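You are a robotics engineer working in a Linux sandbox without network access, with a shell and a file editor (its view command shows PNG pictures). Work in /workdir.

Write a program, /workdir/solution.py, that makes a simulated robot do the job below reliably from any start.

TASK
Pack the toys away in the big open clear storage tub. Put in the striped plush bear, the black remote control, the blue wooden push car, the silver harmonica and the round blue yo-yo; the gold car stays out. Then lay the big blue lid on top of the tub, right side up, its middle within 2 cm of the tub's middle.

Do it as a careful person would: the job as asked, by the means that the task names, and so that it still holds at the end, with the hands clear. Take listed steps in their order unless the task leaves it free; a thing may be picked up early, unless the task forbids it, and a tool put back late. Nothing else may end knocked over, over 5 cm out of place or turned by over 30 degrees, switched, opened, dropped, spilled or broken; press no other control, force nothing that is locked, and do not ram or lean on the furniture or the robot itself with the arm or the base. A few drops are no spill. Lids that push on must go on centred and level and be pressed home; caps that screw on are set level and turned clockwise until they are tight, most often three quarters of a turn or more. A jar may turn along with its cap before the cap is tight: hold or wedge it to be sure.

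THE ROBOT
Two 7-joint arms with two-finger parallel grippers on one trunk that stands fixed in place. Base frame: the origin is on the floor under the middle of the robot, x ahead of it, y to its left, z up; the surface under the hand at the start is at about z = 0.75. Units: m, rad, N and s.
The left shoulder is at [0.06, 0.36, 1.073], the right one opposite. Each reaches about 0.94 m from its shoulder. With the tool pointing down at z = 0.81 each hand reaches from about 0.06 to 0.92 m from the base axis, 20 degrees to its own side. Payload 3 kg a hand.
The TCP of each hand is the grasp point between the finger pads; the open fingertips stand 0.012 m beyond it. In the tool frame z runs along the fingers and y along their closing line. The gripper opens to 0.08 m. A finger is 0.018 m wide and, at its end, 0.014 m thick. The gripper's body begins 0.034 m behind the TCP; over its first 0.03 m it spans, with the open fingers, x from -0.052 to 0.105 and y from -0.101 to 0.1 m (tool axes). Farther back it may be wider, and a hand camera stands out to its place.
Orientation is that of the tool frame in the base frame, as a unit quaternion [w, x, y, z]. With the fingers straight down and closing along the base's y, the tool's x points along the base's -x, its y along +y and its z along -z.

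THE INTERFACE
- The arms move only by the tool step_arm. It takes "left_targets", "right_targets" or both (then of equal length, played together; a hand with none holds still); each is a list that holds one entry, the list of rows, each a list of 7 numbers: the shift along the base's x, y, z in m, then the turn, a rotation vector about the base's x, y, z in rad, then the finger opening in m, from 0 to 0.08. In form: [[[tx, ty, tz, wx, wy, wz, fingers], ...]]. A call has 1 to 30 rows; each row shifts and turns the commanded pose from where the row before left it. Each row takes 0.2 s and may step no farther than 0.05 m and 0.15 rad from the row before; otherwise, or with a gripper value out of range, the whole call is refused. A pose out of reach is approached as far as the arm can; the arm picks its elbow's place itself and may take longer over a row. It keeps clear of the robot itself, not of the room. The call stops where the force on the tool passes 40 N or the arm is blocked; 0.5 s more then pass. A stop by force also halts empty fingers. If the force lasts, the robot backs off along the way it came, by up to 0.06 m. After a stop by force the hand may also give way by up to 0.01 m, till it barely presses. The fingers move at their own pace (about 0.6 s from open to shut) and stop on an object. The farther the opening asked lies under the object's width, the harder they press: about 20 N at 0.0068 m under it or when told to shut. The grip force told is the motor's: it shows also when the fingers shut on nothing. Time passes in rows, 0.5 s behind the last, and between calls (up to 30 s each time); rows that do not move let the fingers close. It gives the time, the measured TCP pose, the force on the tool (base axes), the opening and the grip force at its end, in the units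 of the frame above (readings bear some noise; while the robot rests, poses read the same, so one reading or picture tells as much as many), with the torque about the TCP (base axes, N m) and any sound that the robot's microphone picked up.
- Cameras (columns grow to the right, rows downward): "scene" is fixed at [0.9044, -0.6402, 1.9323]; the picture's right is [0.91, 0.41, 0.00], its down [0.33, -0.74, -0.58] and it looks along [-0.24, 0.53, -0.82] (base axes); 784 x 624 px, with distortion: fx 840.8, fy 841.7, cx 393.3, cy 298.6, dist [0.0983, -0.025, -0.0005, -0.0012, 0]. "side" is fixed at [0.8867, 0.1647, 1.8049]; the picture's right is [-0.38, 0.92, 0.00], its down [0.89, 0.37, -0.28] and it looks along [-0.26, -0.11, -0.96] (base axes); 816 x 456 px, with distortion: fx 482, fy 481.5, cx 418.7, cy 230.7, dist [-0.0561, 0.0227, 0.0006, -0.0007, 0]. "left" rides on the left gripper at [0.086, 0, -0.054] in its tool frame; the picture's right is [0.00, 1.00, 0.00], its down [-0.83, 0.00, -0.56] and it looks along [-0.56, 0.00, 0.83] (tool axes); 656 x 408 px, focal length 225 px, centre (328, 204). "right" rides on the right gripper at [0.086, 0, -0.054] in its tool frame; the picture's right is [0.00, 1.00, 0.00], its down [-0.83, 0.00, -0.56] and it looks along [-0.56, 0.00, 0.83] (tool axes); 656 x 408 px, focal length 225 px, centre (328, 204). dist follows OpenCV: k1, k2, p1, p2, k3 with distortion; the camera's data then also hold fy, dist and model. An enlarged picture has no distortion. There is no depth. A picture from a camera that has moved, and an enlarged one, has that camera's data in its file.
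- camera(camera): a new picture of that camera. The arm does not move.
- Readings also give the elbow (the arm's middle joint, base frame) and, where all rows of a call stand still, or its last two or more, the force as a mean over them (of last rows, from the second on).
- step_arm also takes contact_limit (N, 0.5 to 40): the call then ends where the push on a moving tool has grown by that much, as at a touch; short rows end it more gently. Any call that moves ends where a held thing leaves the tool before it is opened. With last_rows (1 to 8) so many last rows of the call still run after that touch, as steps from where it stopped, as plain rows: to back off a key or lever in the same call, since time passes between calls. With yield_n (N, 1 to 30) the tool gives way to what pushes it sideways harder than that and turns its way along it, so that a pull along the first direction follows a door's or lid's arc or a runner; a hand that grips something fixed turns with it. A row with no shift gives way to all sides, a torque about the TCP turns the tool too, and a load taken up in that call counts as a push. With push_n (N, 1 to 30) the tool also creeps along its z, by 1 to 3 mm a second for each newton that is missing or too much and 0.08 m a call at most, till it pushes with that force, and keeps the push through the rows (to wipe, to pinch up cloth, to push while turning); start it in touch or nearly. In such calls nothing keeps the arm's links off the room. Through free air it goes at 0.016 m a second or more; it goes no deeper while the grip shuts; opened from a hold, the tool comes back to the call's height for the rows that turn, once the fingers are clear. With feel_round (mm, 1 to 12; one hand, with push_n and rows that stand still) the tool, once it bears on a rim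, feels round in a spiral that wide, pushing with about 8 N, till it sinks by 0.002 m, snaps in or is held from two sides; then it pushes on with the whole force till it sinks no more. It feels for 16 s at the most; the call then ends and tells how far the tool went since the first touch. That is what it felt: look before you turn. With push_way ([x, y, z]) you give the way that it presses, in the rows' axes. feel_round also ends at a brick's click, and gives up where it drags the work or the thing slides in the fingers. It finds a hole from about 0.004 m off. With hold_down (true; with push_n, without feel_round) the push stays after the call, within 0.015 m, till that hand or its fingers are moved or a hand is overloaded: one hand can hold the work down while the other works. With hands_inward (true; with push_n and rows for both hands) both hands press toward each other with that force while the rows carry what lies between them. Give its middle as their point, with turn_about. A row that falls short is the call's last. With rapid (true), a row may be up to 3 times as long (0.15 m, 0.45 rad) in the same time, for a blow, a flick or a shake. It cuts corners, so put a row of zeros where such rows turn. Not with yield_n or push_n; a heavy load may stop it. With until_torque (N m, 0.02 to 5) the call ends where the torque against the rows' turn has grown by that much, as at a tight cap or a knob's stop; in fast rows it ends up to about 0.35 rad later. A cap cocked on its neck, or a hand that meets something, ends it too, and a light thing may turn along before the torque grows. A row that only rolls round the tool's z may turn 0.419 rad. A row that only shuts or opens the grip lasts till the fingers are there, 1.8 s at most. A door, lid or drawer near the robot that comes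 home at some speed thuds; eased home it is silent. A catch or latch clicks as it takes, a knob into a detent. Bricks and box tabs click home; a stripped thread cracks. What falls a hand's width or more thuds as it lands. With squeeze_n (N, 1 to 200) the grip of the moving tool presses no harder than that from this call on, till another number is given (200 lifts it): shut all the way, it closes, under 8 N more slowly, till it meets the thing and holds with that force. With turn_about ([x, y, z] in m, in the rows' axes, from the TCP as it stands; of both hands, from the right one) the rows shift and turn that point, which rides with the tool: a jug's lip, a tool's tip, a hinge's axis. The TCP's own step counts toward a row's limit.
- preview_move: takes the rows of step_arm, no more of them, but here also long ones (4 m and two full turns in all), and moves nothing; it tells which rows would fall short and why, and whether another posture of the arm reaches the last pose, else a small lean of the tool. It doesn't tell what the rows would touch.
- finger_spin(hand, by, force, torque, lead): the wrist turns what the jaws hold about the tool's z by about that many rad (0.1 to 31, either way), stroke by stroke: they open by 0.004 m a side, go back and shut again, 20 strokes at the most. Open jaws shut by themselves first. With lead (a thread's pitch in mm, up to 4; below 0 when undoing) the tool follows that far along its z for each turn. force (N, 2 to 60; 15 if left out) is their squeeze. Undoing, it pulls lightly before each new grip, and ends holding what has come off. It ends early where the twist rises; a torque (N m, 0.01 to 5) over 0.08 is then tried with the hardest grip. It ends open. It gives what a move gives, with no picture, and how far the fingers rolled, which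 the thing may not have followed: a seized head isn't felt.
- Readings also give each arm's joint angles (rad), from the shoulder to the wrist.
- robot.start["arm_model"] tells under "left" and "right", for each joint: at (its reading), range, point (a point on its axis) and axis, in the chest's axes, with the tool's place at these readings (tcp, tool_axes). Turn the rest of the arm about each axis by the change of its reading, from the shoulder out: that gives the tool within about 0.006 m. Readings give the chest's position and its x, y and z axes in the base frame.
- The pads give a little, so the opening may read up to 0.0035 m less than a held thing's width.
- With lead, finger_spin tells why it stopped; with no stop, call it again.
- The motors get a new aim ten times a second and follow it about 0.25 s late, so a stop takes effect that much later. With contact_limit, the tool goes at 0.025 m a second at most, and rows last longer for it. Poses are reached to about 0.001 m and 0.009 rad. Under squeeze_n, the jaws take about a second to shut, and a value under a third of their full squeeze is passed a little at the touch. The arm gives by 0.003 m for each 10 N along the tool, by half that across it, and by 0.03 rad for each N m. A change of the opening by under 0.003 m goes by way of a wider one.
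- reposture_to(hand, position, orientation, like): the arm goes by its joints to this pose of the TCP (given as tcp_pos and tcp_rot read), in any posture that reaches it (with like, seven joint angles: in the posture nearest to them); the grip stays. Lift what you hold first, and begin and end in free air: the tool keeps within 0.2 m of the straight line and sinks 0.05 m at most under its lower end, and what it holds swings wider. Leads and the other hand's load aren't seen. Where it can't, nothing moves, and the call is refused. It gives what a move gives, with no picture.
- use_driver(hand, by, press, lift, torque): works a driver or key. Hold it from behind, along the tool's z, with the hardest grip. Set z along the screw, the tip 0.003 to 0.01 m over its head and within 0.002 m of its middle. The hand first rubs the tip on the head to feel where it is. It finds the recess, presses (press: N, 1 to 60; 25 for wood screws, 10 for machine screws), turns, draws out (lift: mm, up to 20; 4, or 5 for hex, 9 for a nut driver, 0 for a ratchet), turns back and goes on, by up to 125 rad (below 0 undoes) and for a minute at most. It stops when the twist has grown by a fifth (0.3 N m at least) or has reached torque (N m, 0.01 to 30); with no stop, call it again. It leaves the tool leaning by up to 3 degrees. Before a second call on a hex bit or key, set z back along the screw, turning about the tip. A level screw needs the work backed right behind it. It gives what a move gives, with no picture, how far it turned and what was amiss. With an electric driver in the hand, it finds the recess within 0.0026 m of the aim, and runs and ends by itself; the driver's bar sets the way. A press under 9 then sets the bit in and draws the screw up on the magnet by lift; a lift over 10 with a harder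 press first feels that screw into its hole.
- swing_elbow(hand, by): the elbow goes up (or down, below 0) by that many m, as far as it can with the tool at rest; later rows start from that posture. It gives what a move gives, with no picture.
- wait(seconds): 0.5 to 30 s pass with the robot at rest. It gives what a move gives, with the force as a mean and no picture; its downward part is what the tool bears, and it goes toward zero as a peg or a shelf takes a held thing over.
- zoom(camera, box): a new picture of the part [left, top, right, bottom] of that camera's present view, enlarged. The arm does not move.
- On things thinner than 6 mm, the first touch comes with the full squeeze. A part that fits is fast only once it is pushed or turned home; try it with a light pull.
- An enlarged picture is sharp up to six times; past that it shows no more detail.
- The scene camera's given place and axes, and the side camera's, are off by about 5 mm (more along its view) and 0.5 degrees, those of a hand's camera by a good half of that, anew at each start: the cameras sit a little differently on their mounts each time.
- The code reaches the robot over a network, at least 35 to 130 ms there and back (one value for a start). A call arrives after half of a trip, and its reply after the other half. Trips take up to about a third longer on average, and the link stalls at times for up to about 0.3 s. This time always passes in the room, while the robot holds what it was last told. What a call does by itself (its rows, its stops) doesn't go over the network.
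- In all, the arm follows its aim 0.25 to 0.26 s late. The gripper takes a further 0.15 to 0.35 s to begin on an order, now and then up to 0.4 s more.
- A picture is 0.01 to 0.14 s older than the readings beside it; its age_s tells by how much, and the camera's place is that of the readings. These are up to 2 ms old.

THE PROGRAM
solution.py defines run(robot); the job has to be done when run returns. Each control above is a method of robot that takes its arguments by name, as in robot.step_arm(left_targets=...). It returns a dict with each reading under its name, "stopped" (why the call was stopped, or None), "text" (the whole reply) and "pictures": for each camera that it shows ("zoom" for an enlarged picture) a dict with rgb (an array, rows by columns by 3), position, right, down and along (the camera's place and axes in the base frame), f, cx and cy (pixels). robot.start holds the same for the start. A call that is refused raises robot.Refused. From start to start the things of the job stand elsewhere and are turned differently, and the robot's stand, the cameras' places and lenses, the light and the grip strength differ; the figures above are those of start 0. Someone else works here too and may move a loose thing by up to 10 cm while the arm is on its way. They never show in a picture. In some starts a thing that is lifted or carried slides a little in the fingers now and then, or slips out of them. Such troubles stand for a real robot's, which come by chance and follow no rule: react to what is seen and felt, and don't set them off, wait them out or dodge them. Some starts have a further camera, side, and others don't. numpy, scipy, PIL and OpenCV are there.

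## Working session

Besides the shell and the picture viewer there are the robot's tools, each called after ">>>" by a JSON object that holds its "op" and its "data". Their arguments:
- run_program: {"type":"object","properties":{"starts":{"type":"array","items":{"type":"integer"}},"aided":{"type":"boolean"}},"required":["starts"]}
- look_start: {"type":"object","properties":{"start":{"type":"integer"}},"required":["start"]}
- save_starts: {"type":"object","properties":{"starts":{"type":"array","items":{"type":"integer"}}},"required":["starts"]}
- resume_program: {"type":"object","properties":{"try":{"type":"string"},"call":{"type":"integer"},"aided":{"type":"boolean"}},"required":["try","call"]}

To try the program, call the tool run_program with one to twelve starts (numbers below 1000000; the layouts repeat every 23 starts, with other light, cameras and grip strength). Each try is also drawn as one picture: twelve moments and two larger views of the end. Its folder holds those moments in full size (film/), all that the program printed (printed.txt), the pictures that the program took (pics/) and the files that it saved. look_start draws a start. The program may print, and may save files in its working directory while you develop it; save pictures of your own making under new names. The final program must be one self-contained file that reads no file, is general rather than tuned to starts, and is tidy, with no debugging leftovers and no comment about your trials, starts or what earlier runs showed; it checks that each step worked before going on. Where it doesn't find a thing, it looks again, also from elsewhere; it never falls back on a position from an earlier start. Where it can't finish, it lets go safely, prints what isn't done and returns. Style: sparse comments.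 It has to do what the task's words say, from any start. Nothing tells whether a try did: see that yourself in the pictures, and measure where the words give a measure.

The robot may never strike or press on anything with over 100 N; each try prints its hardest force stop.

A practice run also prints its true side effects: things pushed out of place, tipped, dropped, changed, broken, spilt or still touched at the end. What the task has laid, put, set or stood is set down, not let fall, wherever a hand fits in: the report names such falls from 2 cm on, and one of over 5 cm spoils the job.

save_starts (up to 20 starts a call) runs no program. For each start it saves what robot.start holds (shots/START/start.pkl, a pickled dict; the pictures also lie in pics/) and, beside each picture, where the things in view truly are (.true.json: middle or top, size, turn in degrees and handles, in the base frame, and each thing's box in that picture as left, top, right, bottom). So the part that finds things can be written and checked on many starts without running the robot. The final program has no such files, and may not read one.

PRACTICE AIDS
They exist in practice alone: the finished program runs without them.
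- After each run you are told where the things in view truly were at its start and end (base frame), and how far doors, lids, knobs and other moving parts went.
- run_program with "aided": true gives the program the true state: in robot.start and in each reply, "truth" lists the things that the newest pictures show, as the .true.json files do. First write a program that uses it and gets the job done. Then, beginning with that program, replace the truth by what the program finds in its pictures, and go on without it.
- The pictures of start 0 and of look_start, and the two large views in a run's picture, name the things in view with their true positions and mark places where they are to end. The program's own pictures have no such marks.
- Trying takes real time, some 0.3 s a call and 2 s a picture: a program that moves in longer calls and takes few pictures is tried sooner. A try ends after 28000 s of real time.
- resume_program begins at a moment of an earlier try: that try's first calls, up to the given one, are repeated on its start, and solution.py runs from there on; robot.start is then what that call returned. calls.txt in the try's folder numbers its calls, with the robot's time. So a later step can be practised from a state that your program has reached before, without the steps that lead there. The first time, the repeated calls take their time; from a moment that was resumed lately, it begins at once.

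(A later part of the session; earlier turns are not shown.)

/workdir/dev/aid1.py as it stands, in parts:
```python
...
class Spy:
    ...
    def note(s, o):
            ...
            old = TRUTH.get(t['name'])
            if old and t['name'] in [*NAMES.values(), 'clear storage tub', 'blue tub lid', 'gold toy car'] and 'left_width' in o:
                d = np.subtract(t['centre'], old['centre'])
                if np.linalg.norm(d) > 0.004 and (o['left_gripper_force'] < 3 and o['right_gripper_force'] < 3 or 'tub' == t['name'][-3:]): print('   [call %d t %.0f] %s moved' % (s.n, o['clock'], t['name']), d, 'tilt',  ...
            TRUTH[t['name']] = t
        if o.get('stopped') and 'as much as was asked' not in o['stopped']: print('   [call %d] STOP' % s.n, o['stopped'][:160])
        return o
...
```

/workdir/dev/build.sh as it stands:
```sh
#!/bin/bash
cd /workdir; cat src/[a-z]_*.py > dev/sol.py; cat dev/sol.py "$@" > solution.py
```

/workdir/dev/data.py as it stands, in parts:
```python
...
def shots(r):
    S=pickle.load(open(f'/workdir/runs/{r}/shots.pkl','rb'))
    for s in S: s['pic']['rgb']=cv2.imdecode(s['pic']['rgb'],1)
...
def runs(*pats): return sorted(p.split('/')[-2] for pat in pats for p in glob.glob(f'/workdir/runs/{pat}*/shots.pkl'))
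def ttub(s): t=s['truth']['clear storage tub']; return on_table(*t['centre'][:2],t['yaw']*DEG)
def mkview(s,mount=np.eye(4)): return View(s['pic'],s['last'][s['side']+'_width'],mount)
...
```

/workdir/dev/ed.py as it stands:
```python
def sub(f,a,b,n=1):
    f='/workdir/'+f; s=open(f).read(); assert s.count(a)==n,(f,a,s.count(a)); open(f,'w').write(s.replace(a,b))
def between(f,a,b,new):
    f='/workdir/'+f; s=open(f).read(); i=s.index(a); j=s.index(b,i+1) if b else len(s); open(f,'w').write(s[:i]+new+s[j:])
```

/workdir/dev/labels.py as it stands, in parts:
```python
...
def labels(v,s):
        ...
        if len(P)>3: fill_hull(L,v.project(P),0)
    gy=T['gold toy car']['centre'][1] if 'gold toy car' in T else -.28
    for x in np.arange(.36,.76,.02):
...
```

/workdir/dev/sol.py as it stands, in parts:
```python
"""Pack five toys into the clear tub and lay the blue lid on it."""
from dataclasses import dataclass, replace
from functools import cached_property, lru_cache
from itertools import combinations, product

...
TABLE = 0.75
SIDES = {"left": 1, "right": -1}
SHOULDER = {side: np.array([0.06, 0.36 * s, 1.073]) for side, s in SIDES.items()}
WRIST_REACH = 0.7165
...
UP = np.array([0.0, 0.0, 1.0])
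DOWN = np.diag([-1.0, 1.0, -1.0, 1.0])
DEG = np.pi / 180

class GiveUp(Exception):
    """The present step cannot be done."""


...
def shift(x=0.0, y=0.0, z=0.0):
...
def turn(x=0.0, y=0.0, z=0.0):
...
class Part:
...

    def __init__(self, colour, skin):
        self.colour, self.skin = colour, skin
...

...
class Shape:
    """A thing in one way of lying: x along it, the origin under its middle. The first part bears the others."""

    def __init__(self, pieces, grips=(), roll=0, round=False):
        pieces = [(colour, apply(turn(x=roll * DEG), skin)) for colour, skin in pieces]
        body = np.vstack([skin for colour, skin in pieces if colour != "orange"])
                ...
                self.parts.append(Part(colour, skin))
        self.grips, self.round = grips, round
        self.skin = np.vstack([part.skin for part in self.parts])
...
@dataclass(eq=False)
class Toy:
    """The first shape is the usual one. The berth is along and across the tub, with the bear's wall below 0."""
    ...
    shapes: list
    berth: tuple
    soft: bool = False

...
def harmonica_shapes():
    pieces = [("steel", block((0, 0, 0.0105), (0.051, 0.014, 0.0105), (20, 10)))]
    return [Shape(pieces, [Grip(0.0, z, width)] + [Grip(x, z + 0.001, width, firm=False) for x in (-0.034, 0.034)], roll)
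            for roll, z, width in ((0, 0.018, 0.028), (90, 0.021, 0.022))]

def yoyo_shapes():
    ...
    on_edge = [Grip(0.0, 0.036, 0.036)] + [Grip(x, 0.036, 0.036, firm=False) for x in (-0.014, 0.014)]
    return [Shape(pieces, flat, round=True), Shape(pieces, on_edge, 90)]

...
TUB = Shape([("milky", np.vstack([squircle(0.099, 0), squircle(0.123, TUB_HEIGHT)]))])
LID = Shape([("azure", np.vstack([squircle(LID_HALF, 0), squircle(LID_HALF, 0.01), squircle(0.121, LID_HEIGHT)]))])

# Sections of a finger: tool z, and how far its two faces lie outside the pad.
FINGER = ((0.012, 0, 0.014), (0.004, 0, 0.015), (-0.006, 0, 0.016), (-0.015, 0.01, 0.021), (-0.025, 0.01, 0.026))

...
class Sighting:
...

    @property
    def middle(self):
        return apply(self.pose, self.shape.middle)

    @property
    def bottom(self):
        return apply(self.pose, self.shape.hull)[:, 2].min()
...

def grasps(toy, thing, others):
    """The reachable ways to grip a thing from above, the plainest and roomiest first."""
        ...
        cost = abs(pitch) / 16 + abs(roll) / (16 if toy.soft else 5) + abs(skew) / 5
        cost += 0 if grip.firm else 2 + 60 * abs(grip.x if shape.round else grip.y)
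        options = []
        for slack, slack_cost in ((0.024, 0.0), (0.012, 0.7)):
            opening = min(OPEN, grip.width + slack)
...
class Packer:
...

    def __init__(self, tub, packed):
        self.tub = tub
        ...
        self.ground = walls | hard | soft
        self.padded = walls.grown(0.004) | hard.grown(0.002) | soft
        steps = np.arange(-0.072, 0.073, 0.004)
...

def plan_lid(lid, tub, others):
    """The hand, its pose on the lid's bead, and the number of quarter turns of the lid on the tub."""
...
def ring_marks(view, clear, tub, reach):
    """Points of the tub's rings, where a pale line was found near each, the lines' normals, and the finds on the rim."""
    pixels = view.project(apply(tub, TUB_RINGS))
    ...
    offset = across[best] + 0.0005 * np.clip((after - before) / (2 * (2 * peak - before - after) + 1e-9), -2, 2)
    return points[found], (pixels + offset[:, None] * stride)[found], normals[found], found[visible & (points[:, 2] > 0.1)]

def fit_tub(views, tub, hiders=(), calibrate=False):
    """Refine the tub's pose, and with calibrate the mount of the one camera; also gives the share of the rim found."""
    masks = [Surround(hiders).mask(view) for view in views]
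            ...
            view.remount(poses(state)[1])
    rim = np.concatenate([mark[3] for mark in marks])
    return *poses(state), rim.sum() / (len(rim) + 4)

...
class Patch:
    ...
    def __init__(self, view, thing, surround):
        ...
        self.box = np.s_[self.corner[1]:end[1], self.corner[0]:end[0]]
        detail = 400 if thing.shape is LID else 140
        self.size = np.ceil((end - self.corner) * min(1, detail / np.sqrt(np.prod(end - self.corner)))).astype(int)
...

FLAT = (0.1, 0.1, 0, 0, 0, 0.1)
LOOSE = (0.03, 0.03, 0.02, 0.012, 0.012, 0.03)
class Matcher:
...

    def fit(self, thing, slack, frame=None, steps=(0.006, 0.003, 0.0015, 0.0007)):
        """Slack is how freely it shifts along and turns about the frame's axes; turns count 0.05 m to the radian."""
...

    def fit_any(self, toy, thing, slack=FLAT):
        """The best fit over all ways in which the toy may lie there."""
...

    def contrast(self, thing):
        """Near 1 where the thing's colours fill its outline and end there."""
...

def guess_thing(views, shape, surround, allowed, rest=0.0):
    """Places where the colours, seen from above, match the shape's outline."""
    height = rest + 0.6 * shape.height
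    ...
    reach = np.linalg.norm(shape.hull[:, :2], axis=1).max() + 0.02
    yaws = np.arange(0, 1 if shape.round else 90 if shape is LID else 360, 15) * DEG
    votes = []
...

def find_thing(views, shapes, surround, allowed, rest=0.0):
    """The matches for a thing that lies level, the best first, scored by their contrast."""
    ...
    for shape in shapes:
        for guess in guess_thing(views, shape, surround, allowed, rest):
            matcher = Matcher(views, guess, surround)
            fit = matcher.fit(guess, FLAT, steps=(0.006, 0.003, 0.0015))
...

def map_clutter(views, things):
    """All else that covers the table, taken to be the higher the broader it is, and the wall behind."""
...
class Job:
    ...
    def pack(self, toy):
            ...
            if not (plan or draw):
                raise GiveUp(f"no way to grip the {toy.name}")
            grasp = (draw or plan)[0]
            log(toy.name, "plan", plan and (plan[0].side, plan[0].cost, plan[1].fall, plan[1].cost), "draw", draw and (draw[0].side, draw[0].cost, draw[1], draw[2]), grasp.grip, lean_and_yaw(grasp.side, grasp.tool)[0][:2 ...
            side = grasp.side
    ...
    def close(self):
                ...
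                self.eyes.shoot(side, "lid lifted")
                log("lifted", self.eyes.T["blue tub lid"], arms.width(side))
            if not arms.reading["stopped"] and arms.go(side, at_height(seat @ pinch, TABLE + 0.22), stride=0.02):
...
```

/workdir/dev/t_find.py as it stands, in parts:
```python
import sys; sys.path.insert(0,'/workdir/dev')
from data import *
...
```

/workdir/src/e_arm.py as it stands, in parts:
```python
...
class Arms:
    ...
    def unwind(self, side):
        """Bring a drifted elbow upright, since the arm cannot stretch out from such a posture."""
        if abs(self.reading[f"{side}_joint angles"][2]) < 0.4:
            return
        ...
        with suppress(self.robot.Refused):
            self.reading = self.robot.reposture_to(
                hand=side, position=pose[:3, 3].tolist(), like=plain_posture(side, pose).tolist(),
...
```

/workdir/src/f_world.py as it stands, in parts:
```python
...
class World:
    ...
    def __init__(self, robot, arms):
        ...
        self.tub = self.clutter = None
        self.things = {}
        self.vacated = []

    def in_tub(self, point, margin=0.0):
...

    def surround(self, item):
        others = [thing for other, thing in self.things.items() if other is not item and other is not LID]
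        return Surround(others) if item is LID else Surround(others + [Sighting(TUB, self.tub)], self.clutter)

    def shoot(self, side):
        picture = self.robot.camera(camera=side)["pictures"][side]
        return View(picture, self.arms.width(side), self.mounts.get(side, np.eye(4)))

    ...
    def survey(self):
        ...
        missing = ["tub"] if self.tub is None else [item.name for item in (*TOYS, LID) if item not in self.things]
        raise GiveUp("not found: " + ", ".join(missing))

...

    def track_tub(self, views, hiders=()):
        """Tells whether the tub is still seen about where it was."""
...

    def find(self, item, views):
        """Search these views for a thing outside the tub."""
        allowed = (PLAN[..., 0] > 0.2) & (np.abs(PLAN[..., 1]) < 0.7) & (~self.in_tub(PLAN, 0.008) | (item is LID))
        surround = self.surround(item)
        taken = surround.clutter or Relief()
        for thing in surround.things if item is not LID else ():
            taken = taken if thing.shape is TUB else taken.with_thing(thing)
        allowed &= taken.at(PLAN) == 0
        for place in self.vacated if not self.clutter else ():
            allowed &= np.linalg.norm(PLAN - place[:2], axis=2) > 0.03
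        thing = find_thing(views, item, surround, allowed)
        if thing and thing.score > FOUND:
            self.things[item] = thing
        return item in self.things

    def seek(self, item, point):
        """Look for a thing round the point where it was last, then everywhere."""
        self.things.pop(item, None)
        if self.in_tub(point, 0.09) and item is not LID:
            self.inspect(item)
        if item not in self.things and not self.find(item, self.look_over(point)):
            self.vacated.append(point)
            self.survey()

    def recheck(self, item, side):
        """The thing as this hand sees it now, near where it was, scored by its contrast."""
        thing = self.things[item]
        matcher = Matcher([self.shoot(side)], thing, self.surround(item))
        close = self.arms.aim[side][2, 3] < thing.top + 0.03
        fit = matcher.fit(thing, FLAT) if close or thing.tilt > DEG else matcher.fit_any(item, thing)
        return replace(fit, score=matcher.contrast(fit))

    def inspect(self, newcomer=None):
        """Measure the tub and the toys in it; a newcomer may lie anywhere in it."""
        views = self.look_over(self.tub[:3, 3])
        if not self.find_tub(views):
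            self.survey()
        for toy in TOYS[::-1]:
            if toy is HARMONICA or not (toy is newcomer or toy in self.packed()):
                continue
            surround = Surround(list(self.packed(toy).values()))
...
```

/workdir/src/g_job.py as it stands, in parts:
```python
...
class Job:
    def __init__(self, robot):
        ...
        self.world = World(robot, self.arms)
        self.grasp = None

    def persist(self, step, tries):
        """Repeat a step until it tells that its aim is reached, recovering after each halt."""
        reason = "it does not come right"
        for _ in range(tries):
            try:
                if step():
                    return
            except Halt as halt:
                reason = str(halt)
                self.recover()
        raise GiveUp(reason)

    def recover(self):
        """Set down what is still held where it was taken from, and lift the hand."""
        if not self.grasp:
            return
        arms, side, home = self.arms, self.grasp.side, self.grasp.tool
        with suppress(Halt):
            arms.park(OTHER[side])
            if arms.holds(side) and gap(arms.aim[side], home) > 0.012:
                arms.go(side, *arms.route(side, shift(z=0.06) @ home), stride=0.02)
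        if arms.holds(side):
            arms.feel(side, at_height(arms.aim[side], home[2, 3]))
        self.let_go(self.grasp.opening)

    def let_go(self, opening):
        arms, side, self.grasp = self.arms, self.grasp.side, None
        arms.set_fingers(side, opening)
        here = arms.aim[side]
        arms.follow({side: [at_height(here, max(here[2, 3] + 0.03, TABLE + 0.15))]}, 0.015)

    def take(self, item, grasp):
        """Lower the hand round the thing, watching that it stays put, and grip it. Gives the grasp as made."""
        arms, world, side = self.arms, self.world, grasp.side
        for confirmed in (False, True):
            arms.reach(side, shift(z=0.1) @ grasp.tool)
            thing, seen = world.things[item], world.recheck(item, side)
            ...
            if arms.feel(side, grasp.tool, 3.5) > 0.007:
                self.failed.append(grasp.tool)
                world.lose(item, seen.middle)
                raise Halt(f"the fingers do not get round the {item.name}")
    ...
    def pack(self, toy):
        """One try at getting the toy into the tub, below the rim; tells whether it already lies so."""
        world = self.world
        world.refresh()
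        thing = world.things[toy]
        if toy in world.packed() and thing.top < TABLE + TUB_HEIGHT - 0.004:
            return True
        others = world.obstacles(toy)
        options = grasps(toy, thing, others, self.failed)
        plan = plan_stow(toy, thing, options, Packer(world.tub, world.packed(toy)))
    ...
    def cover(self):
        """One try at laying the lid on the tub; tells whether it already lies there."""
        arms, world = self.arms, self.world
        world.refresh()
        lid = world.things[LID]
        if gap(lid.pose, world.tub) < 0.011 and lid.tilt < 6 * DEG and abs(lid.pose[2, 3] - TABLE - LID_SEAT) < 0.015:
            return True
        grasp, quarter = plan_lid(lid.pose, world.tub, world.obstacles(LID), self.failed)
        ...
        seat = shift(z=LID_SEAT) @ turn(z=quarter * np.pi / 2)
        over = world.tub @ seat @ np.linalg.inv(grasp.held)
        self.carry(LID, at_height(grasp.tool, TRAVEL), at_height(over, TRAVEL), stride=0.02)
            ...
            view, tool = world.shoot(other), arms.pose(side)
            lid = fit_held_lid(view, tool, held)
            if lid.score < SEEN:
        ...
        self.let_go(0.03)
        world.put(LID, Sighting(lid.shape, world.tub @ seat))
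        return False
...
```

```bash
cd /workdir && cat > /tmp/e.py <<'E'
import sys; sys.path.insert(0,'/workdir/dev')
from ed import *
A,B,C,D,F,G=['src/'+n+'.py' for n in 'a_base b_models c_plan d_see f_world g_job'.split()]
sub(A,'from dataclasses','from collections import Counter\nfrom contextlib import suppress\nfrom dataclasses')
sub(A,'combinations, ','')
sub(A,'SHOULDER = {','OTHER = {"left": "right", "right": "left"}\nSHOULDER = {')
sub(A,'''class GiveUp(Exception):
    """The present step cannot be done."""
''','''class Halt(Exception):
    """A move or a check went wrong, so the step is begun anew."""


class GiveUp(Exception):
    """The job cannot be finished."""
''')
sub(B,'roll=0, round=False','roll=0, period=360')
sub(B,'self.grips, self.round = grips, round','self.grips, self.period, self.round = grips, period, period == 0')
sub(B,'''    """A thing in one way of lying: x along it, the origin under its middle. The first part bears the others."""''','''    """A thing in one way of lying: x along it, the origin under its middle.

    The first part bears the others. The period is the turn, in degrees, after which it looks the same.
    """''')
sub(B,'class Toy:','class Item:'); sub(B,'= Toy(','= Item(',5); sub(B,'    berth: tuple\n','    berth: tuple = ()\n')
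sub(B,'''    return [Shape(pieces, [Grip(0.0, z, width)] + [Grip(x, z + 0.001, width, firm=False) for x in (-0.034, 0.034)], roll)
''','''    return [Shape(pieces, [Grip(x, z, width, firm=x == 0) for x in (0.0, -0.034, 0.034)], roll, 180)
''')
sub(B,'Shape(pieces, flat, round=True), Shape(pieces, on_edge, 90)','Shape(pieces, flat, period=0), Shape(pieces, on_edge, 90, 180)')
between(B,'LID = Shape(','\n# Sections','''LID_RINGS = [(LID_HALF, 0), (LID_HALF, 0.01)] + [(half, LID_HEIGHT) for half in (0.121, 0.116, 0.111)]
LID_SHAPE = Shape([("azure", np.vstack([squircle(half, z, 160) for half, z in LID_RINGS]))], period=90)
LID = Item("lid", [LID_SHAPE])
''')
sub(B,'''    @property
    def bottom(self):''','''    @property
    def tilt(self):
        return np.arccos(min(1, self.pose[2, 2]))

    @property
    def bottom(self):''')
sub(C,'def grasps(toy, thing, others):','''def repeats(tool, tried):
    return sum(gap(tool, old) < 0.012 and np.abs(tool - old)[:3, :3].max() < 0.2 for old in tried)


def grasps(toy, thing, others, tried):''')
sub(C,'''        cost += 0 if grip.firm else 2 + 60 * abs(grip.x if shape.round else grip.y)
''','''        cost += 0 if grip.firm else 2 + 60 * abs(grip.x if shape.round else grip.y)
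        cost += repeats(tool, tried)
''')
sub(C,'def __init__(self, tub, packed):','def __init__(self, tub, packed, margin=0.0):')
sub(C,'walls.grown(0.004) | hard.grown(0.002) | soft','walls.grown(0.004 + margin) | hard.grown(0.002 + margin / 2) | soft')
between(C,'def plan_lid',None,'''def plan_lid(lid, tub, others, tried):
    """A grasp on the lid's bead, and the lid's pose on the tub."""
    near = others.grown(0.012)
    grip, opening = Grip(0.0, 0.0155, 0.016, y=LID_BEAD), 0.04
    plans = []
    for side, edge, half_turn, quarter in product(SIDES, range(4), (0, np.pi), range(4)):
        pinch = turn(z=edge * np.pi / 2) @ shift(0, grip.y, grip.z) @ turn(z=half_turn) @ DOWN
        seat = shift(z=LID_SEAT) @ turn(z=quarter * np.pi / 2)
        goal = tub @ seat
        tools = [lid @ pinch, goal @ pinch]
        if not all(reachable(side, shift(z=dz) @ tool, 0.01) for tool in tools for dz in (0, 0.1)):
            continue
        outer = [SIDES[side] * (tool[1, 3] - thing[1, 3]) / LID_BEAD for tool, thing in zip(tools, (lid, goal))]
        cost = abs(wrap(yaw_of(goal) - yaw_of(lid))) - 0.5 * outer[1] - 0.2 * outer[0] + repeats(tools[0], tried)
        cost += 0.2 * sum(abs(lean_and_yaw(side, tool)[2]) for tool in tools)
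        cost += 600 * max(0, near.overlap(apply(tools[0], hand_skin(opening))))
        plans.append((Grasp(side, tools[0], np.linalg.inv(pinch), grip, opening, cost), seat))
    if not plans:
        raise Halt("no hand reaches both the lid and the tub")
    return min(plans, key=lambda plan: plan[0].cost)
''')
sub(D,'thing.shape is LID else','thing.shape is LID_SHAPE else',2)
sub(D,'np.arange(0, 1 if shape.round else 90 if shape is LID else 360, 15)','np.arange(0, shape.period or 1, 15)')
sub(D,'normals[found], found[visible & (points[:, 2] > 0.1)]','normals[found], np.c_[found, points[:, 2] > 0.1][visible]')
sub(D,'''"""Points of the tub's rings, where a pale line was found near each, the lines' normals, and the finds on the rim."""''','''"""Points of the tub's rings, where a pale line was found near each, and the lines' normals.

    Last comes, for each visible point, whether a line was found and whether it is on the rim.
    """''')
sub(D,'also gives the share of the rim found','also gives the share of lines found')
sub(D,'''    rim = np.concatenate([mark[3] for mark in marks])
    return *poses(state), rim.sum() / (len(rim) + 4)''','''    found, rim = np.vstack([mark[3] for mark in marks]).T
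    return *poses(state), max(found[rim].sum() / (rim.sum() + 4), found.sum() / (len(found) + 8))''')
between(D,'    def fit_any','    def contrast','''    def fit_any(self, item, thing):
        """The best fit over all ways in which the thing may lie level there."""
        level = shift(*thing.middle[:2], thing.bottom) @ turn(z=yaw_of(thing.pose))
        fits = []
        for shape in item.shapes:
            for angle in range(0, shape.period or 1, 60 if thing.shape.round else 180):
                fit = self.fit(Sighting(shape, level @ turn(z=angle * DEG)), FLAT, steps=STEPS[:3])
                fits.append((fit.score + 0.03 * (shape is item.shapes[0]), fit))
        return self.fit(max(fits, key=lambda fit: fit[0])[1], FLAT, steps=STEPS[2:])

''')
sub(D,'steps=(0.006, 0.003, 0.0015, 0.0007))','steps=STEPS)')
sub(D,'FLAT = (','STEPS = (0.006, 0.003, 0.0015, 0.0007)\nFLAT = (')
between(D,'    def contrast','def guess_thing','''    def scored(self, thing):
        """The score is near 1 where the thing's colours fill its outline and end there."""
        inside, area, outside, band = sum((patch.tally(thing) for patch in self.patches), np.array([0, 30, 0, 30]))
        return replace(thing, score=inside / area - outside / band)


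''')
sub(D,'surround, allowed, rest=0.0):\n    """Places','surround, allowed, rest):\n    """Places')
between(D,'def find_thing','def map_clutter','''def find_thing(views, item, surround, allowed, rests):
    """The best match for a thing that lies about level at one of these heights."""
    found = []
    for shape, rest in product(item.shapes, rests):
        for guess in guess_thing(views, shape, surround, allowed, rest):
            matcher = Matcher(views, guess, surround)
            fit = matcher.scored(matcher.fit(guess, FLAT, steps=STEPS[:3]))
            found.append((fit.score * min(1, matcher.whole + 0.15) + 0.1 * (shape is item.shapes[0]), fit))
    if not found:
        return None
    best = max(found, key=lambda fit: fit[0])[1]
    matcher = Matcher(views, best, surround)
    best = matcher.fit_any(item, best)
    loose = best
    for _ in range(3):
        loose = matcher.fit(loose, LOOSE)
    if loose.score > best.score + 0.06 and loose.middle[2] > TABLE + rests[0] + loose.shape.middle[2] + 0.005:
        best = loose
    return replace(best, score=matcher.scored(best).score * min(1, matcher.whole + 0.25))


def fit_held_lid(view, tool, held):
    """The lid hangs from the fingers, so it can only pivot about them and slip a little."""
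    lid = Sighting(LID_SHAPE, tool @ held)
    for _ in range(2):
        matcher = Matcher([view], lid)
        lid = matcher.fit(lid, (0.01, 0.005, 0.003, 0.1, 0.03, 0.02), tool @ shift(z=0.008))
    return matcher.scored(lid)


def novelty(view, earlier, move):
    """Where a view differs from an earlier one from about the same place, with the scene moved so since."""
    ground = np.dstack([view.ground(0.03), np.full(view.clear.shape, TABLE + 0.03)])
    now, then = (np.log(blur(each.rgb, 1) + 15) for each in (view, earlier))
    then = sample(then, earlier.project(apply(np.linalg.inv(move), ground)))
    then += np.median(now - then)
    change = np.maximum(now - cv2.dilate(then, disc(1)), cv2.erode(then, disc(1)) - now).max(2)
    return cv2.morphologyEx(np.clip(change / 0.12, 0, 1), cv2.MORPH_CLOSE, disc(3))


''')
sub(F,'''        self.things = {}
        self.vacated = []
''','''        self.things, self.lost = {}, {}
        self.vacated = []
        self.inspection = None

    def lose(self, item, point):
        self.things.pop(item, None)
        self.lost[item] = point

    def put(self, item, thing):
        self.lost.pop(item, None)
        self.things[item] = thing
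''')
between(F,'    def find(self',None,'''    def find(self, item, views):
        """Search these views for a thing outside the tub."""
        surround = self.surround(item)
        allowed = (PLAN[..., 0] > 0.2) & (np.abs(PLAN[..., 1]) < 0.7)
        if item is not LID:
            taken = self.clutter or Relief()
            for thing in surround.things:
                taken = taken if thing.shape is TUB else taken.with_thing(thing)
            allowed &= (taken.at(PLAN) == 0) & ~self.in_tub(PLAN, 0.008)
        for other, place in () if self.clutter else self.vacated:
            allowed &= (other is not item) | (np.linalg.norm(PLAN - place[:2], axis=2) > 0.03)
        rests = (0.0, 0.05, LID_SEAT) if item is LID and item in self.lost else (0.0,)
        thing = find_thing(views, item, surround, allowed, rests)
        if thing and thing.score > FOUND:
            self.put(item, thing)
        return item in self.things

    def recheck(self, item, side):
        """The thing as this hand sees it now, near where it was."""
        thing = self.things[item]
        matcher = Matcher([self.shoot(side)], thing, self.surround(item))
        close = self.arms.aim[side][2, 3] < thing.top + 0.03
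        return matcher.scored(matcher.fit(thing, FLAT) if close or thing.tilt > DEG else matcher.fit_any(item, thing))

    def inspect(self):
        """Measure the tub and what lies in it or on it."""
        views = self.look_over(self.tub[:3, 3])
        if LID in self.things and self.in_tub(self.things[LID].middle):
            matcher = Matcher(views, self.things[LID])
            lid = matcher.scored(matcher.fit(self.things[LID], LOOSE))
            return self.put(LID, lid) if lid.score > FOUND else self.lose(LID, lid.middle)
        if not self.find_tub(views):
            return self.survey()
        if self.inspection:
            for view, earlier in zip(views, self.inspection[0]):
                # Steel has the colour of the tub's floor, so there it shows only as a change.
                new = novelty(view, earlier, self.tub @ np.linalg.inv(self.inspection[1]))
                view.paints.update({colour: view.paints[colour] * new for colour in ("steel", "steel flank")})
        for toy in TOYS[::-1]:
            if toy in self.packed() or toy in self.lost and self.in_tub(self.lost[toy], 0.1):
                self.find_inside(toy, views)
        if HARMONICA in self.things and HARMONICA not in self.packed():
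            self.inspection = views, self.tub

    def find_inside(self, toy, views):
        surround = Surround(list(self.packed(toy).values()))
        fits = []
        if toy in self.things:
            matcher = Matcher(views, self.things[toy], surround)
            if matcher.whole < 0.6:
                return
            fits.append(matcher.scored(matcher.fit(self.things[toy], LOOSE)))
        if not fits or fits[0].score < FOUND:
            fits.append(find_thing(views, toy, surround, self.in_tub(PLAN), (TUB_FLOOR, 0.04)))
        best = max(filter(None, fits), key=lambda fit: fit.score, default=None)
        if best and best.score > SEEN:
            self.put(toy, best)

    def refresh(self):
        """Look for what was lost round where it was last, then in the tub, then everywhere."""
        if self.tub is None:
            self.survey()
        for item, point in list(self.lost.items()):
            self.find(item, self.look_over(point))
        self.inspect()
        if self.lost:
            self.vacated += self.lost.items()
            self.survey()
''')
between(F,'    def surround(self','    def shoot','''    def surround(self, item):
        others = [thing for other, thing in self.things.items() if other is not item and other is not LID]
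        if item is LID or item in self.packed():
            return Surround(others)
        return Surround(others + [Sighting(TUB, self.tub)], self.clutter)

''')
between(G,'        self.grasp = None\n','    def recover','''        self.grasp = None
        self.tried = []
        self.tries, self.draws, self.repacks = Counter(), Counter(), Counter()
        self.unsighted = set()

    def undone(self):
        """The toys that are not in the tub below its rim, and the lid unless it lies level and centred on top."""
        world = self.world
        done = [toy for toy, thing in world.packed().items() if thing.top < TABLE + TUB_HEIGHT - 0.004 or self.repacks[toy] > 1]
        lid = world.things.get(LID)
        if lid and np.linalg.norm(lid.pose[:3, 3] - world.tub[:3, 3] - LID_SEAT * UP) < 0.012 and lid.tilt < 6 * DEG:
            done.append(LID)
        return [item for item in (*TOYS, LID) if item not in done]

    def work(self):
        """Pack the toys in their order, leaving one for later only if it resists, then lay the lid on."""
        trouble = "it does not come right"
        for _ in range(45):
            try:
                self.world.refresh()
                undone = self.undone()
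                if not undone:
                    return
                item = min(undone, key=lambda item: (item is LID, self.tries[item] // 6))
                self.tries[item] += 1
                if self.tries[item] > 11:
                    break
                self.cover() if item is LID else self.pack(item)
            except Halt as halt:
                trouble = str(halt)
                self.recover()
        raise GiveUp(trouble)

''')
sub(G,'''        for confirmed in (False, True):
''','''        self.tried.append(grasp.tool)
        for confirmed in (False, True):
''')
sub(G,'                self.failed.append(grasp.tool)\n','');sub(G,'            self.failed.append(grasp.tool)\n','');sub(G,'        self.failed.append(grasp.tool)\n','')
sub(G,'others, self.failed)','others, self.tried)')
between(G,'        """One try at getting','        others = world.obstacles(toy)','''        world = self.world
        thing = world.things[toy]
        self.repacks[toy] += toy in world.packed()
''')
between(G,'        """One try at laying','        over = world.tub','''        arms, world = self.arms, self.world
        grasp, seat = plan_lid(world.things[LID].pose, world.tub, world.obstacles(LID), self.tried)
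        grasp = self.take(LID, grasp)
        side, other = grasp.side, OTHER[grasp.side]
''')
between(G,'        world.put(LID, Sighting(lid.shape',None,'''        world.put(LID, Sighting(LID_SHAPE, world.tub @ seat))
        world.track_tub([world.shoot(other)], [world.things[LID]])


def run(robot):
    job = Job(robot)
    try:
        job.work()
    except (GiveUp, robot.Refused) as trouble:
        job.recover()
        print(f"Stopped, because {trouble}. Not in place:", ", ".join(item.name for item in job.undone()))
    for side in SIDES:
        with suppress(Halt):
            job.arms.park(side)
''')
sub(G,'''{toy.name}")
        return False
''','''{toy.name}")
''')
sub(F,'raise GiveUp("not found: " + ", ".join(missing))','raise GiveUp("these are not to be seen: " + ", ".join(missing))')
E
python /tmp/e.py && cat > dev/aid2.py <<'E'


import pickle, time, traceback
np.set_printoptions(precision=3, suppress=True, linewidth=200)
NAMES[LID] = 'blue tub lid'
def fmt(x):
    if isinstance(x, (float, np.floating)): return '%.3f' % x
    if isinstance(x, tuple): return '(' + ' '.join(map(fmt, x)) + ')'
    return str(x)
LOG = []
def log(*a): LOG.append('[%d/%d] ' % (Spy.n, len(SHOTS)) + ' '.join(map(fmt, a)))
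TRUTH, SHOTS = {}, []
WATCH = [*NAMES.values(), 'clear storage tub', 'gold toy car']
class Spy:
    n = 0
    def __init__(s, r): s.r = r; s.start = r.start; s.Refused = r.Refused; s.note(r.start)
    def note(s, o):
        for t in o.get('truth') or ():
            old = TRUTH.get(t['name'])
            if old and t['name'] in WATCH and 'left_width' in o:
                d = np.subtract(t['centre'], old['centre'])
                if np.linalg.norm(d) > 0.004 and (o['left_gripper_force'] < 3 and o['right_gripper_force'] < 3 or t['name'] in WATCH[-2:]): log('   t %.0f %s moved' % (o['clock'], t['name']), d, 'tilt', t.get('tilt'))
            TRUTH[t['name']] = t
        if o.get('stopped') and 'as much as was asked' not in o['stopped']: log('   STOP', o['stopped'][:160])
        return o
    def __getattr__(s, k):
        def f(**a):
            Spy.n += 1
            try: o = s.note(getattr(s.r, k)(**a))
            except s.Refused as e: log('   REFUSED', k, str(e)[:200]); raise
            if k == 'reposture_to': log('   reposture', a['hand'], np.array(a['like']), np.array(o[a['hand'] + '_joint angles']))
            return o
        return f
def terr(item, th):
    t = TRUTH.get(NAMES[item])
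    if not t: return ''
    h = {BEAR: 0.03, CAR: 0.0353}.get(item, th.shape.height / 2) if th.shape is item.shapes[0] else th.shape.height / 2
    e = (apply(th.pose, [0, 0, h]) - t['centre']) * 1000
    dy = wrap(yaw_of(th.pose) - yaw_of(true_pose(t)), th.shape.period * DEG or 1e-6) / DEG
    return '%s%s e%s y%.0f t%.0f/%s s%.2f' % (item.name.split()[-1][:4], item.shapes.index(th.shape) or '', e.round().astype(int), dy, th.tilt / DEG, t.get('tilt'), th.score)
def tuberr(w):
    t = TRUTH.get('clear storage tub')
    return t and 'tub e%s y%.0f' % (((w.tub[:2, 3] - t['centre'][:2]) * 1000).round().astype(int), wrap(yaw_of(w.tub) / DEG - t['yaw'], 90))
def hook(cls, name, after=None, before=None):
    f = getattr(cls, name) if cls else globals()[name]
    def g(*a, **k):
        before and before(*a, **k)
        r = f(*a, **k)
        after and after(r, *a, **k)
        return r
    setattr(cls, name, g) if cls else globals().__setitem__(name, g)
def shot(v, w, side):
    tag = '/'.join(f.name for f in traceback.extract_stack()[-7:-2] if f.name != 'g')
    p = dict(rgb=cv2.imencode('.png', v.rgb)[1], f=v.f, cx=v.centre[0] + .5, cy=v.centre[1] + .5, position=v.given[:3, 3], right=v.given[:3, 0], down=v.given[:3, 1], along=v.given[:3, 2])
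    SHOTS.append(dict(tag=tag, side=side, pic=p, truth=dict(TRUTH), mounts=w.mounts, tub=w.tub, things={i.name: (i.shapes.index(t.shape), t.pose) for i, t in w.things.items()}, lost={i.name: p for i, p in w.lost.items()}, last={k: x for k, x in w.arms.reading.items() if k not in ('pictures', 'truth', 'text')}))
hook(World, 'shoot', shot)
hook(World, 'survey', lambda r, w: log('survey', tuberr(w), *[terr(i, t) for i, t in w.things.items()]))
hook(World, 'inspect', lambda r, w: log('inspect', tuberr(w), *[terr(i, t) for i, t in w.things.items() if w.in_tub(t.middle)]))
hook(World, 'find', lambda r, w, i, v: len(v) < 4 and log('find', terr(i, w.things[i]) if r else 'FAILED'))
hook(World, 'recheck', lambda r, w, i, s: log('  recheck', terr(i, r), 'drift', drift(w.things[i], r)))
hook(World, 'track_tub', lambda r, w, v, h=(): (h or not r) and log('  track', r, tuberr(w)))
hook(Job, 'take', lambda r, j, i, g: log('  width', j.arms.width(g.side)), lambda j, i, g: log('TAKE', i.name, g.side, 'cost', g.cost, 'grip', (g.grip.x, g.grip.angle, g.grip.firm), 'lean', (lean_and_yaw(g.side, g.tool)[0][:2] / DEG).round()))
hook(Job, 'draw', None, lambda j, t, g, m, l: log('  DRAW', m, l))
hook(Job, 'stow', None, lambda j, t, sh, g, s: log('  stow fall', s.fall, 'cost', s.cost))
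hook(Arms, 'feel', lambda r, *a: r > 0.003 and log('  feel left', r))
hook(Halt, '__init__', lambda r, h, m: log('HALT', m[:100]))
hook(None, 'fit_held_lid', lambda r, *a: log('  held', terr(LID, r)))
_run = run
def run(robot):
    t = time.process_time()
    try: _run(Spy(robot))
    finally:
        pickle.dump(SHOTS, open('shots.pkl', 'wb')); log('cpu', time.process_time() - t)
        open('log.txt', 'w').write('\n'.join(LOG) + '\n')
E
dev/build.sh dev/truthpose.py dev/aid2.py && python -c "import solution" && (python -m pyflakes dev/sol.py 2>/dev/null || true)
```

```text
(no output)
```

>>> {"op": "run_program", "data": {"starts": [0,47,49,53], "aided": true}}

```text
start 0: the program ran to its end; ended at 333 s after 147 calls; force stops 0; side effects: none; picture: runs/012_start0/film.png
truly, at the start (base frame, m): striped plush bear middle [0.68, -0.143, 0.78]; clear storage tub middle [0.562, 0.225, 0.804], turned 159.0 degrees; blue wooden push car middle [0.812, 0.374, 0.785], turned -168.0 degrees; black remote control middle [0.772, -0.191, 0.765], turned 111.0 degrees; yo-yo middle [0.771, 0.215, 0.768], turned -81.0 degrees; harmonica middle [0.697, 0.013, 0.76], turned -14.0 degrees; blue tub lid middle [0.42, -0.098, 0.757], turned -90.0 degrees; black reverse key middle [0.786, -0.188, 0.766], slid to -0.0 (shut 0.0, open 0.002); left car door middle [0.77, -0.306, 0.779], turned to 0.0 degrees (shut 0.0, open 60.0); orange forward key middle [0.799, -0.216, 0.767], slid to -0.0 (shut 0.0, open 0.002); rear axle middle [0.713, -0.34, 0.765], turned to -0.0 degrees (shut 0.0, open 360.0); battery middle [0.61, 0.435, 0.761], turned 3.0 degrees; gold toy car middle [0.765, -0.339, 0.781], turned -89.0 degrees; battery middle [0.61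, 0.47, 0.761], turned 0.0 degrees; right car door middle [0.771, -0.373, 0.779], turned to 0.0 degrees (shut 0.0, open 60.0); left front wheel middle [0.817, -0.302, 0.765], turned to 0.0 degrees (shut 0.0, open 360.0)
truly, at the end (base frame, m): striped plush bear middle [0.504, 0.247, 0.785]; clear storage tub middle [0.564, 0.227, 0.804], turned 159.0 degrees; blue wooden push car middle [0.613, 0.213, 0.789], turned 68.0 degrees; black remote control middle [0.576, 0.242, 0.769], turned -112.0 degrees; yo-yo middle [0.543, 0.16, 0.772], turned -164.0 degrees; harmonica middle [0.58, 0.256, 0.795], turned -111.0 degrees; blue tub lid middle [0.564, 0.227, 0.857], turned -110.0 degrees; sponge middle [0.6, 0.645, 0.766]; battery middle [0.61, 0.505, 0.761], turned -3.0 degrees; battery middle [0.61, 0.47, 0.761], turned 0.0 degrees; plastic cup middle [0.725, 0.67, 0.8], turned -90.0 degrees; white battery tray middle [0.61, 0.47, 0.757], turned -90.0 degrees; battery middle [0.61, 0.435, 0.761], turned 3.0 degrees; surface spray bottle trigger middle [0.894, 0.67, 0.93], turned to -0.0 degrees (shut 0.0, open 20.0); kitchen scale tare button middle [0.779, 0.47, 0.769], slid to -0.0 (shut 0.0, open 0.002); small steel screwdriver middle [0.741, -0.444, 0.754], turned -149.0 degrees
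truly, parts that move: black reverse key slides from 0 (shut) to 2 (open) mm: -0 at the start, -0 to -0 on the way, -0 at the end; left car door turns from 0 (shut) to 60 (open) degrees: 0 at the start, 0 to 0 on the way, 0 at the end; orange forward key slides from 0 (shut) to 2 (open) mm: -0 at the start, -0 to -0 on the way, -0 at the end; rear axle turns from 0 (shut) to 360 (open) degrees: -0 at the start, -0 to -0 on the way, -0 at the end; right car door turns from 0 (shut) to 60 (open) degrees: 0 at the start, 0 to 0 on the way, 0 at the end; left front wheel turns from 0 (shut) to 360 (open) degrees: 0 at the start, 0 to 0 on the way, 0 at the end; front push car wheels turns from 0 (shut) to 360 (open) degrees: 0 at the start, -4.1 to 0.7 on the way, -4.1 at the end; kitchen scale tare button slides from 0 (shut) to 2 (open) mm: -0 at the start, -0 to -0 on the way, -0 at the end

start 47: the program ran to its end; ended at 378 s after 167 calls; force stops 1, the hardest at 40 N; side effects: none; picture: runs/012_start47/film.png
truly, at the start (base frame, m): striped plush bear middle [0.607, -0.129, 0.78]; clear storage tub middle [0.524, 0.132, 0.804], turned -168.0 degrees; blue wooden push car middle [0.939, 0.319, 0.785], turned -37.0 degrees; black remote control middle [0.816, -0.159, 0.765], turned -94.0 degrees; yo-yo middle [0.902, 0.171, 0.768], turned -148.0 degrees; harmonica middle [0.723, 0.02, 0.76], turned 86.0 degrees; blue tub lid middle [0.378, -0.19, 0.757], turned -90.0 degrees; battery middle [0.61, 0.385, 0.761], turned 3.0 degrees; black reverse key middle [0.802, -0.156, 0.766], slid to -0.0 (shut 0.0, open 0.002); battery middle [0.61, 0.42, 0.761], turned 0.0 degrees; orange forward key middle [0.802, -0.125, 0.767],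 slid to -0.0 (shut 0.0, open 0.002); white battery tray middle [0.61, 0.42, 0.757], turned -90.0 degrees; left car door middle [0.728, -0.398, 0.779], turned to 0.0 degrees (shut 0.0, open 60.0); battery middle [0.61, 0.455, 0.761], turned -3.0 degrees; rear axle middle [0.671, -0.432, 0.765], turned to -0.0 degrees (shut 0.0, open 360.0); gold toy car middle [0.723, -0.431, 0.781], turned -89.0 degrees
truly, at the end (base frame, m): striped plush bear middle [0.463, 0.111, 0.785]; clear storage tub middle [0.527, 0.13, 0.804], turned -168.0 degrees; blue wooden push car middle [0.58, 0.141, 0.789], turned 103.0 degrees; black remote control middle [0.524, 0.161, 0.769], turned -77.0 degrees; yo-yo middle [0.528, 0.065, 0.772], turned 164.0 degrees; harmonica middle [0.525, 0.166, 0.795], turned 94.0 degrees; blue tub lid middle [0.527, 0.13, 0.857], turned -78.0 degrees; sponge middle [0.6, 0.595, 0.766]; plastic cup middle [0.725, 0.62, 0.8], turned -90.0 degrees; battery middle [0.61, 0.455, 0.761], turned -3.0 degrees; battery middle [0.61, 0.42, 0.761], turned 0.0 degrees; white battery tray middle [0.61, 0.42, 0.757], turned -90.0 degrees; small steel screwdriver middle [0.698, -0.535, 0.754], turned -149.0 degrees; rear axle middle [0.671, -0.432, 0.765], turned to -0.0 degrees (shut 0.0, open 360.0); right car door middle [0.729, -0.465, 0.779], turned to 0.0 degrees (shut 0.0, open 60.0); battery middle [0.61, 0.385, 0.761], turned 3.0 degrees
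truly, parts that move: black reverse key slides from 0 (shut) to 2 (open) mm: -0 at the start, -0 to -0 on the way, -0 at the end; orange forward key slides from 0 (shut) to 2 (open) mm: -0 at the start, -0 to -0 on the way, -0 at the end; left car door turns from 0 (shut) to 60 (open) degrees: 0 at the start, 0 to 0 on the way, 0 at the end; rear axle turns from 0 (shut) to 360 (open) degrees: -0 at the start, -0 to -0 on the way, -0 at the end; right car door turns from 0 (shut) to 60 (open) degrees: 0 at the start, 0 to 0 on the way, 0 at the end; left front wheel turns from 0 (shut) to 360 (open) degrees: 0 at the start, 0 to 0 on the way, 0 at the end; kitchen scale tare button slides from 0 (shut) to 2 (open) mm: -0 at the start, -0 to -0 on the way, -0 at the end; surface spray bottle trigger turns from 0 (shut) to 20 (open) degrees: -0 at the start, -0 to -0 on the way, -0 at the end

start 49: the program ran to its end; ended at 432 s after 186 calls; force stops 0; side effects: none; picture: runs/012_start49/film.png
truly, at the start (base frame, m): striped plush bear middle [0.715, -0.239, 0.78]; clear storage tub middle [0.567, 0.218, 0.804], turned -142.0 degrees; blue wooden push car middle [0.864, 0.319, 0.785], turned -51.0 degrees; black remote control middle [0.725, -0.071, 0.765], turned 92.0 degrees; yo-yo middle [0.88, 0.033, 0.768], turned 162.0 degrees; harmonica middle [0.837, -0.095, 0.76], turned -87.0 degrees; blue tub lid middle [0.42, -0.184, 0.757], turned -90.0 degrees; left car door middle [0.77, -0.391, 0.779], turned to 0.0 degrees (shut 0.0, open 60.0); rear axle middle [0.713, -0.425, 0.765], turned to -0.0 degrees (shut 0.0, open 360.0); gold toy car middle [0.765, -0.424, 0.781], turned -89.0 degrees; battery middle [0.61, 0.435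, 0.761], turned 3.0 degrees; left front wheel middle [0.817, -0.387, 0.765], turned to 0.0 degrees (shut 0.0, open 360.0); battery middle [0.61, 0.47, 0.761], turned 0.0 degrees; white battery tray middle [0.61, 0.47, 0.757], turned -90.0 degrees
truly, at the end (base frame, m): striped plush bear middle [0.622, 0.265, 0.786]; clear storage tub middle [0.57, 0.222, 0.804], turned -142.0 degrees; blue wooden push car middle [0.531, 0.183, 0.789], turned -52.0 degrees; black remote control middle [0.586, 0.192, 0.769], turned 129.0 degrees; yo-yo middle [0.526, 0.276, 0.772], turned -31.0 degrees; harmonica middle [0.597, 0.184, 0.795], turned -52.0 degrees; blue tub lid middle [0.57, 0.222, 0.857], turned -53.0 degrees; sponge middle [0.6, 0.645, 0.766]; battery middle [0.61, 0.505, 0.761], turned -3.0 degrees; battery middle [0.61, 0.47, 0.761], turned 0.0 degrees; plastic cup middle [0.725, 0.67, 0.8], turned -90.0 degrees; white battery tray middle [0.61, 0.47, 0.757], turned -90.0 degrees; battery middle [0.61, 0.435, 0.761], turned 3.0 degrees; rear axle middle [0.713, -0.425, 0.765], turned to -0.0 degrees (shut 0.0, open 360.0); small steel screwdriver middle [0.741, -0.529, 0.754], turned -149.0 degrees; right car door middle [0.771, -0.458, 0.779], turned to 0.0 degrees (shut 0.0, open 60.0)
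truly, parts that move: left car door turns from 0 (shut) to 60 (open) degrees: 0 at the start, 0 to 0 on the way, 0 at the end; rear axle turns from 0 (shut) to 360 (open) degrees: -0 at the start, -0 to -0 on the way, -0 at the end; left front wheel turns from 0 (shut) to 360 (open) degrees: 0 at the start, 0 to 0 on the way, 0 at the end; rear push car wheels turns from 0 (shut) to 360 (open) degrees: 0 at the start, -7.4 to 0 on the way, -7.3 at the end; right car door turns from 0 (shut) to 60 (open) degrees: 0 at the start, 0 to 0 on the way, 0 at the end; front push car wheels turns from 0 (shut) to 360 (open) degrees: 0 at the start, -6.7 to 0 on the way, -4.9 at the end; clear pencil case lid turns from 0 (shut) to 110 (open) degrees: 134.7 at the start, 134.7 to 134.7 on the way, 134.7 at the end; kitchen scale tare button slides from 0 (shut) to 2 (open) mm: -0 at the start, -0 to -0 on the way, -0 at the end

start 53: the program ran to its end; ended at 422 s after 198 calls; force stops 0; side effects: none; picture: runs/012_start53/film.png
truly, at the start (base frame, m): striped plush bear middle [0.641, -0.214, 0.78]; clear storage tub middle [0.57, 0.151, 0.804], turned 86.0 degrees; blue wooden push car middle [0.742, 0.348, 0.785], turned -33.0 degrees; black remote control middle [0.771, -0.181, 0.765], turned -108.0 degrees; yo-yo middle [0.884, 0.127, 0.768], turned 110.0 degrees; harmonica middle [0.884, 0.028, 0.76], turned 141.0 degrees; blue tub lid middle [0.401, -0.14, 0.757], turned -90.0 degrees; rear push car wheels middle [0.71, 0.369, 0.766], turned to 0.0 degrees (shut 0.0, open 360.0); battery middle [0.56, 0.435, 0.761], turned 3.0 degrees; front push car wheels middle [0.774, 0.327, 0.766], turned to 0.0 degrees (shut 0.0, open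 360.0); rear axle middle [0.694, -0.382, 0.765], turned to -0.0 degrees (shut 0.0, open 360.0); left car door middle [0.751, -0.348, 0.779], turned to 0.0 degrees (shut 0.0, open 60.0); battery middle [0.56, 0.47, 0.761], turned 0.0 degrees; white battery tray middle [0.56, 0.47, 0.757], turned -90.0 degrees; orange forward key middle [0.766, -0.145, 0.767], slid to -0.0 (shut 0.0, open 0.002); gold toy car middle [0.746, -0.381, 0.781], turned -89.0 degrees
truly, at the end (base frame, m): striped plush bear middle [0.627, 0.147, 0.784]; clear storage tub middle [0.568, 0.151, 0.804], turned 86.0 degrees; blue wooden push car middle [0.509, 0.155, 0.789], turned -96.0 degrees; black remote control middle [0.563, 0.182, 0.769], turned -92.0 degrees; yo-yo middle [0.57, 0.095, 0.772], turned -1.0 degrees; harmonica middle [0.572, 0.195, 0.795], turned 86.0 degrees; blue tub lid middle [0.568, 0.151, 0.857], turned -92.0 degrees; sponge middle [0.55, 0.645, 0.766]; plastic cup middle [0.675, 0.67, 0.8], turned -90.0 degrees; battery middle [0.56, 0.505, 0.761], turned -3.0 degrees; battery middle [0.56, 0.47, 0.761], turned 0.0 degrees; white battery tray middle [0.56, 0.47, 0.757], turned -90.0 degrees; battery middle [0.56, 0.435, 0.761], turned 3.0 degrees; surface spray bottle trigger middle [0.844, 0.67, 0.93], turned to -0.0 degrees (shut 0.0, open 20.0); kitchen scale tare button middle [0.729, 0.47, 0.769], slid to -0.0 (shut 0.0, open 0.002); small steel screwdriver middle [0.721, -0.485, 0.754], turned -149.0 degrees
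truly, parts that move: rear push car wheels turns from 0 (shut) to 360 (open) degrees: 0 at the start, -0.1 to 2.4 on the way, 2.4 at the end; front push car wheels turns from 0 (shut) to 360 (open) degrees: 0 at the start, -0.3 to 10.6 on the way, 10.6 at the end; rear axle turns from 0 (shut) to 360 (open) degrees: -0 at the start, -0 to -0 on the way, -0 at the end; left car door turns from 0 (shut) to 60 (open) degrees: 0 at the start, 0 to 0 on the way, 0 at the end; orange forward key slides from 0 (shut) to 2 (open) mm: -0 at the start, -0 to -0 on the way, -0 at the end; black reverse key slides from 0 (shut) to 2 (open) mm: -0 at the start, -0 to -0 on the way, -0 at the end; right car door turns from 0 (shut) to 60 (open) degrees: 0 at the start, 0 to 0 on the way, 0 at the end; left front wheel turns from 0 (shut) to 360 (open) degrees: 0 at the start, 0 to 0 on the way, 0 at the end
```

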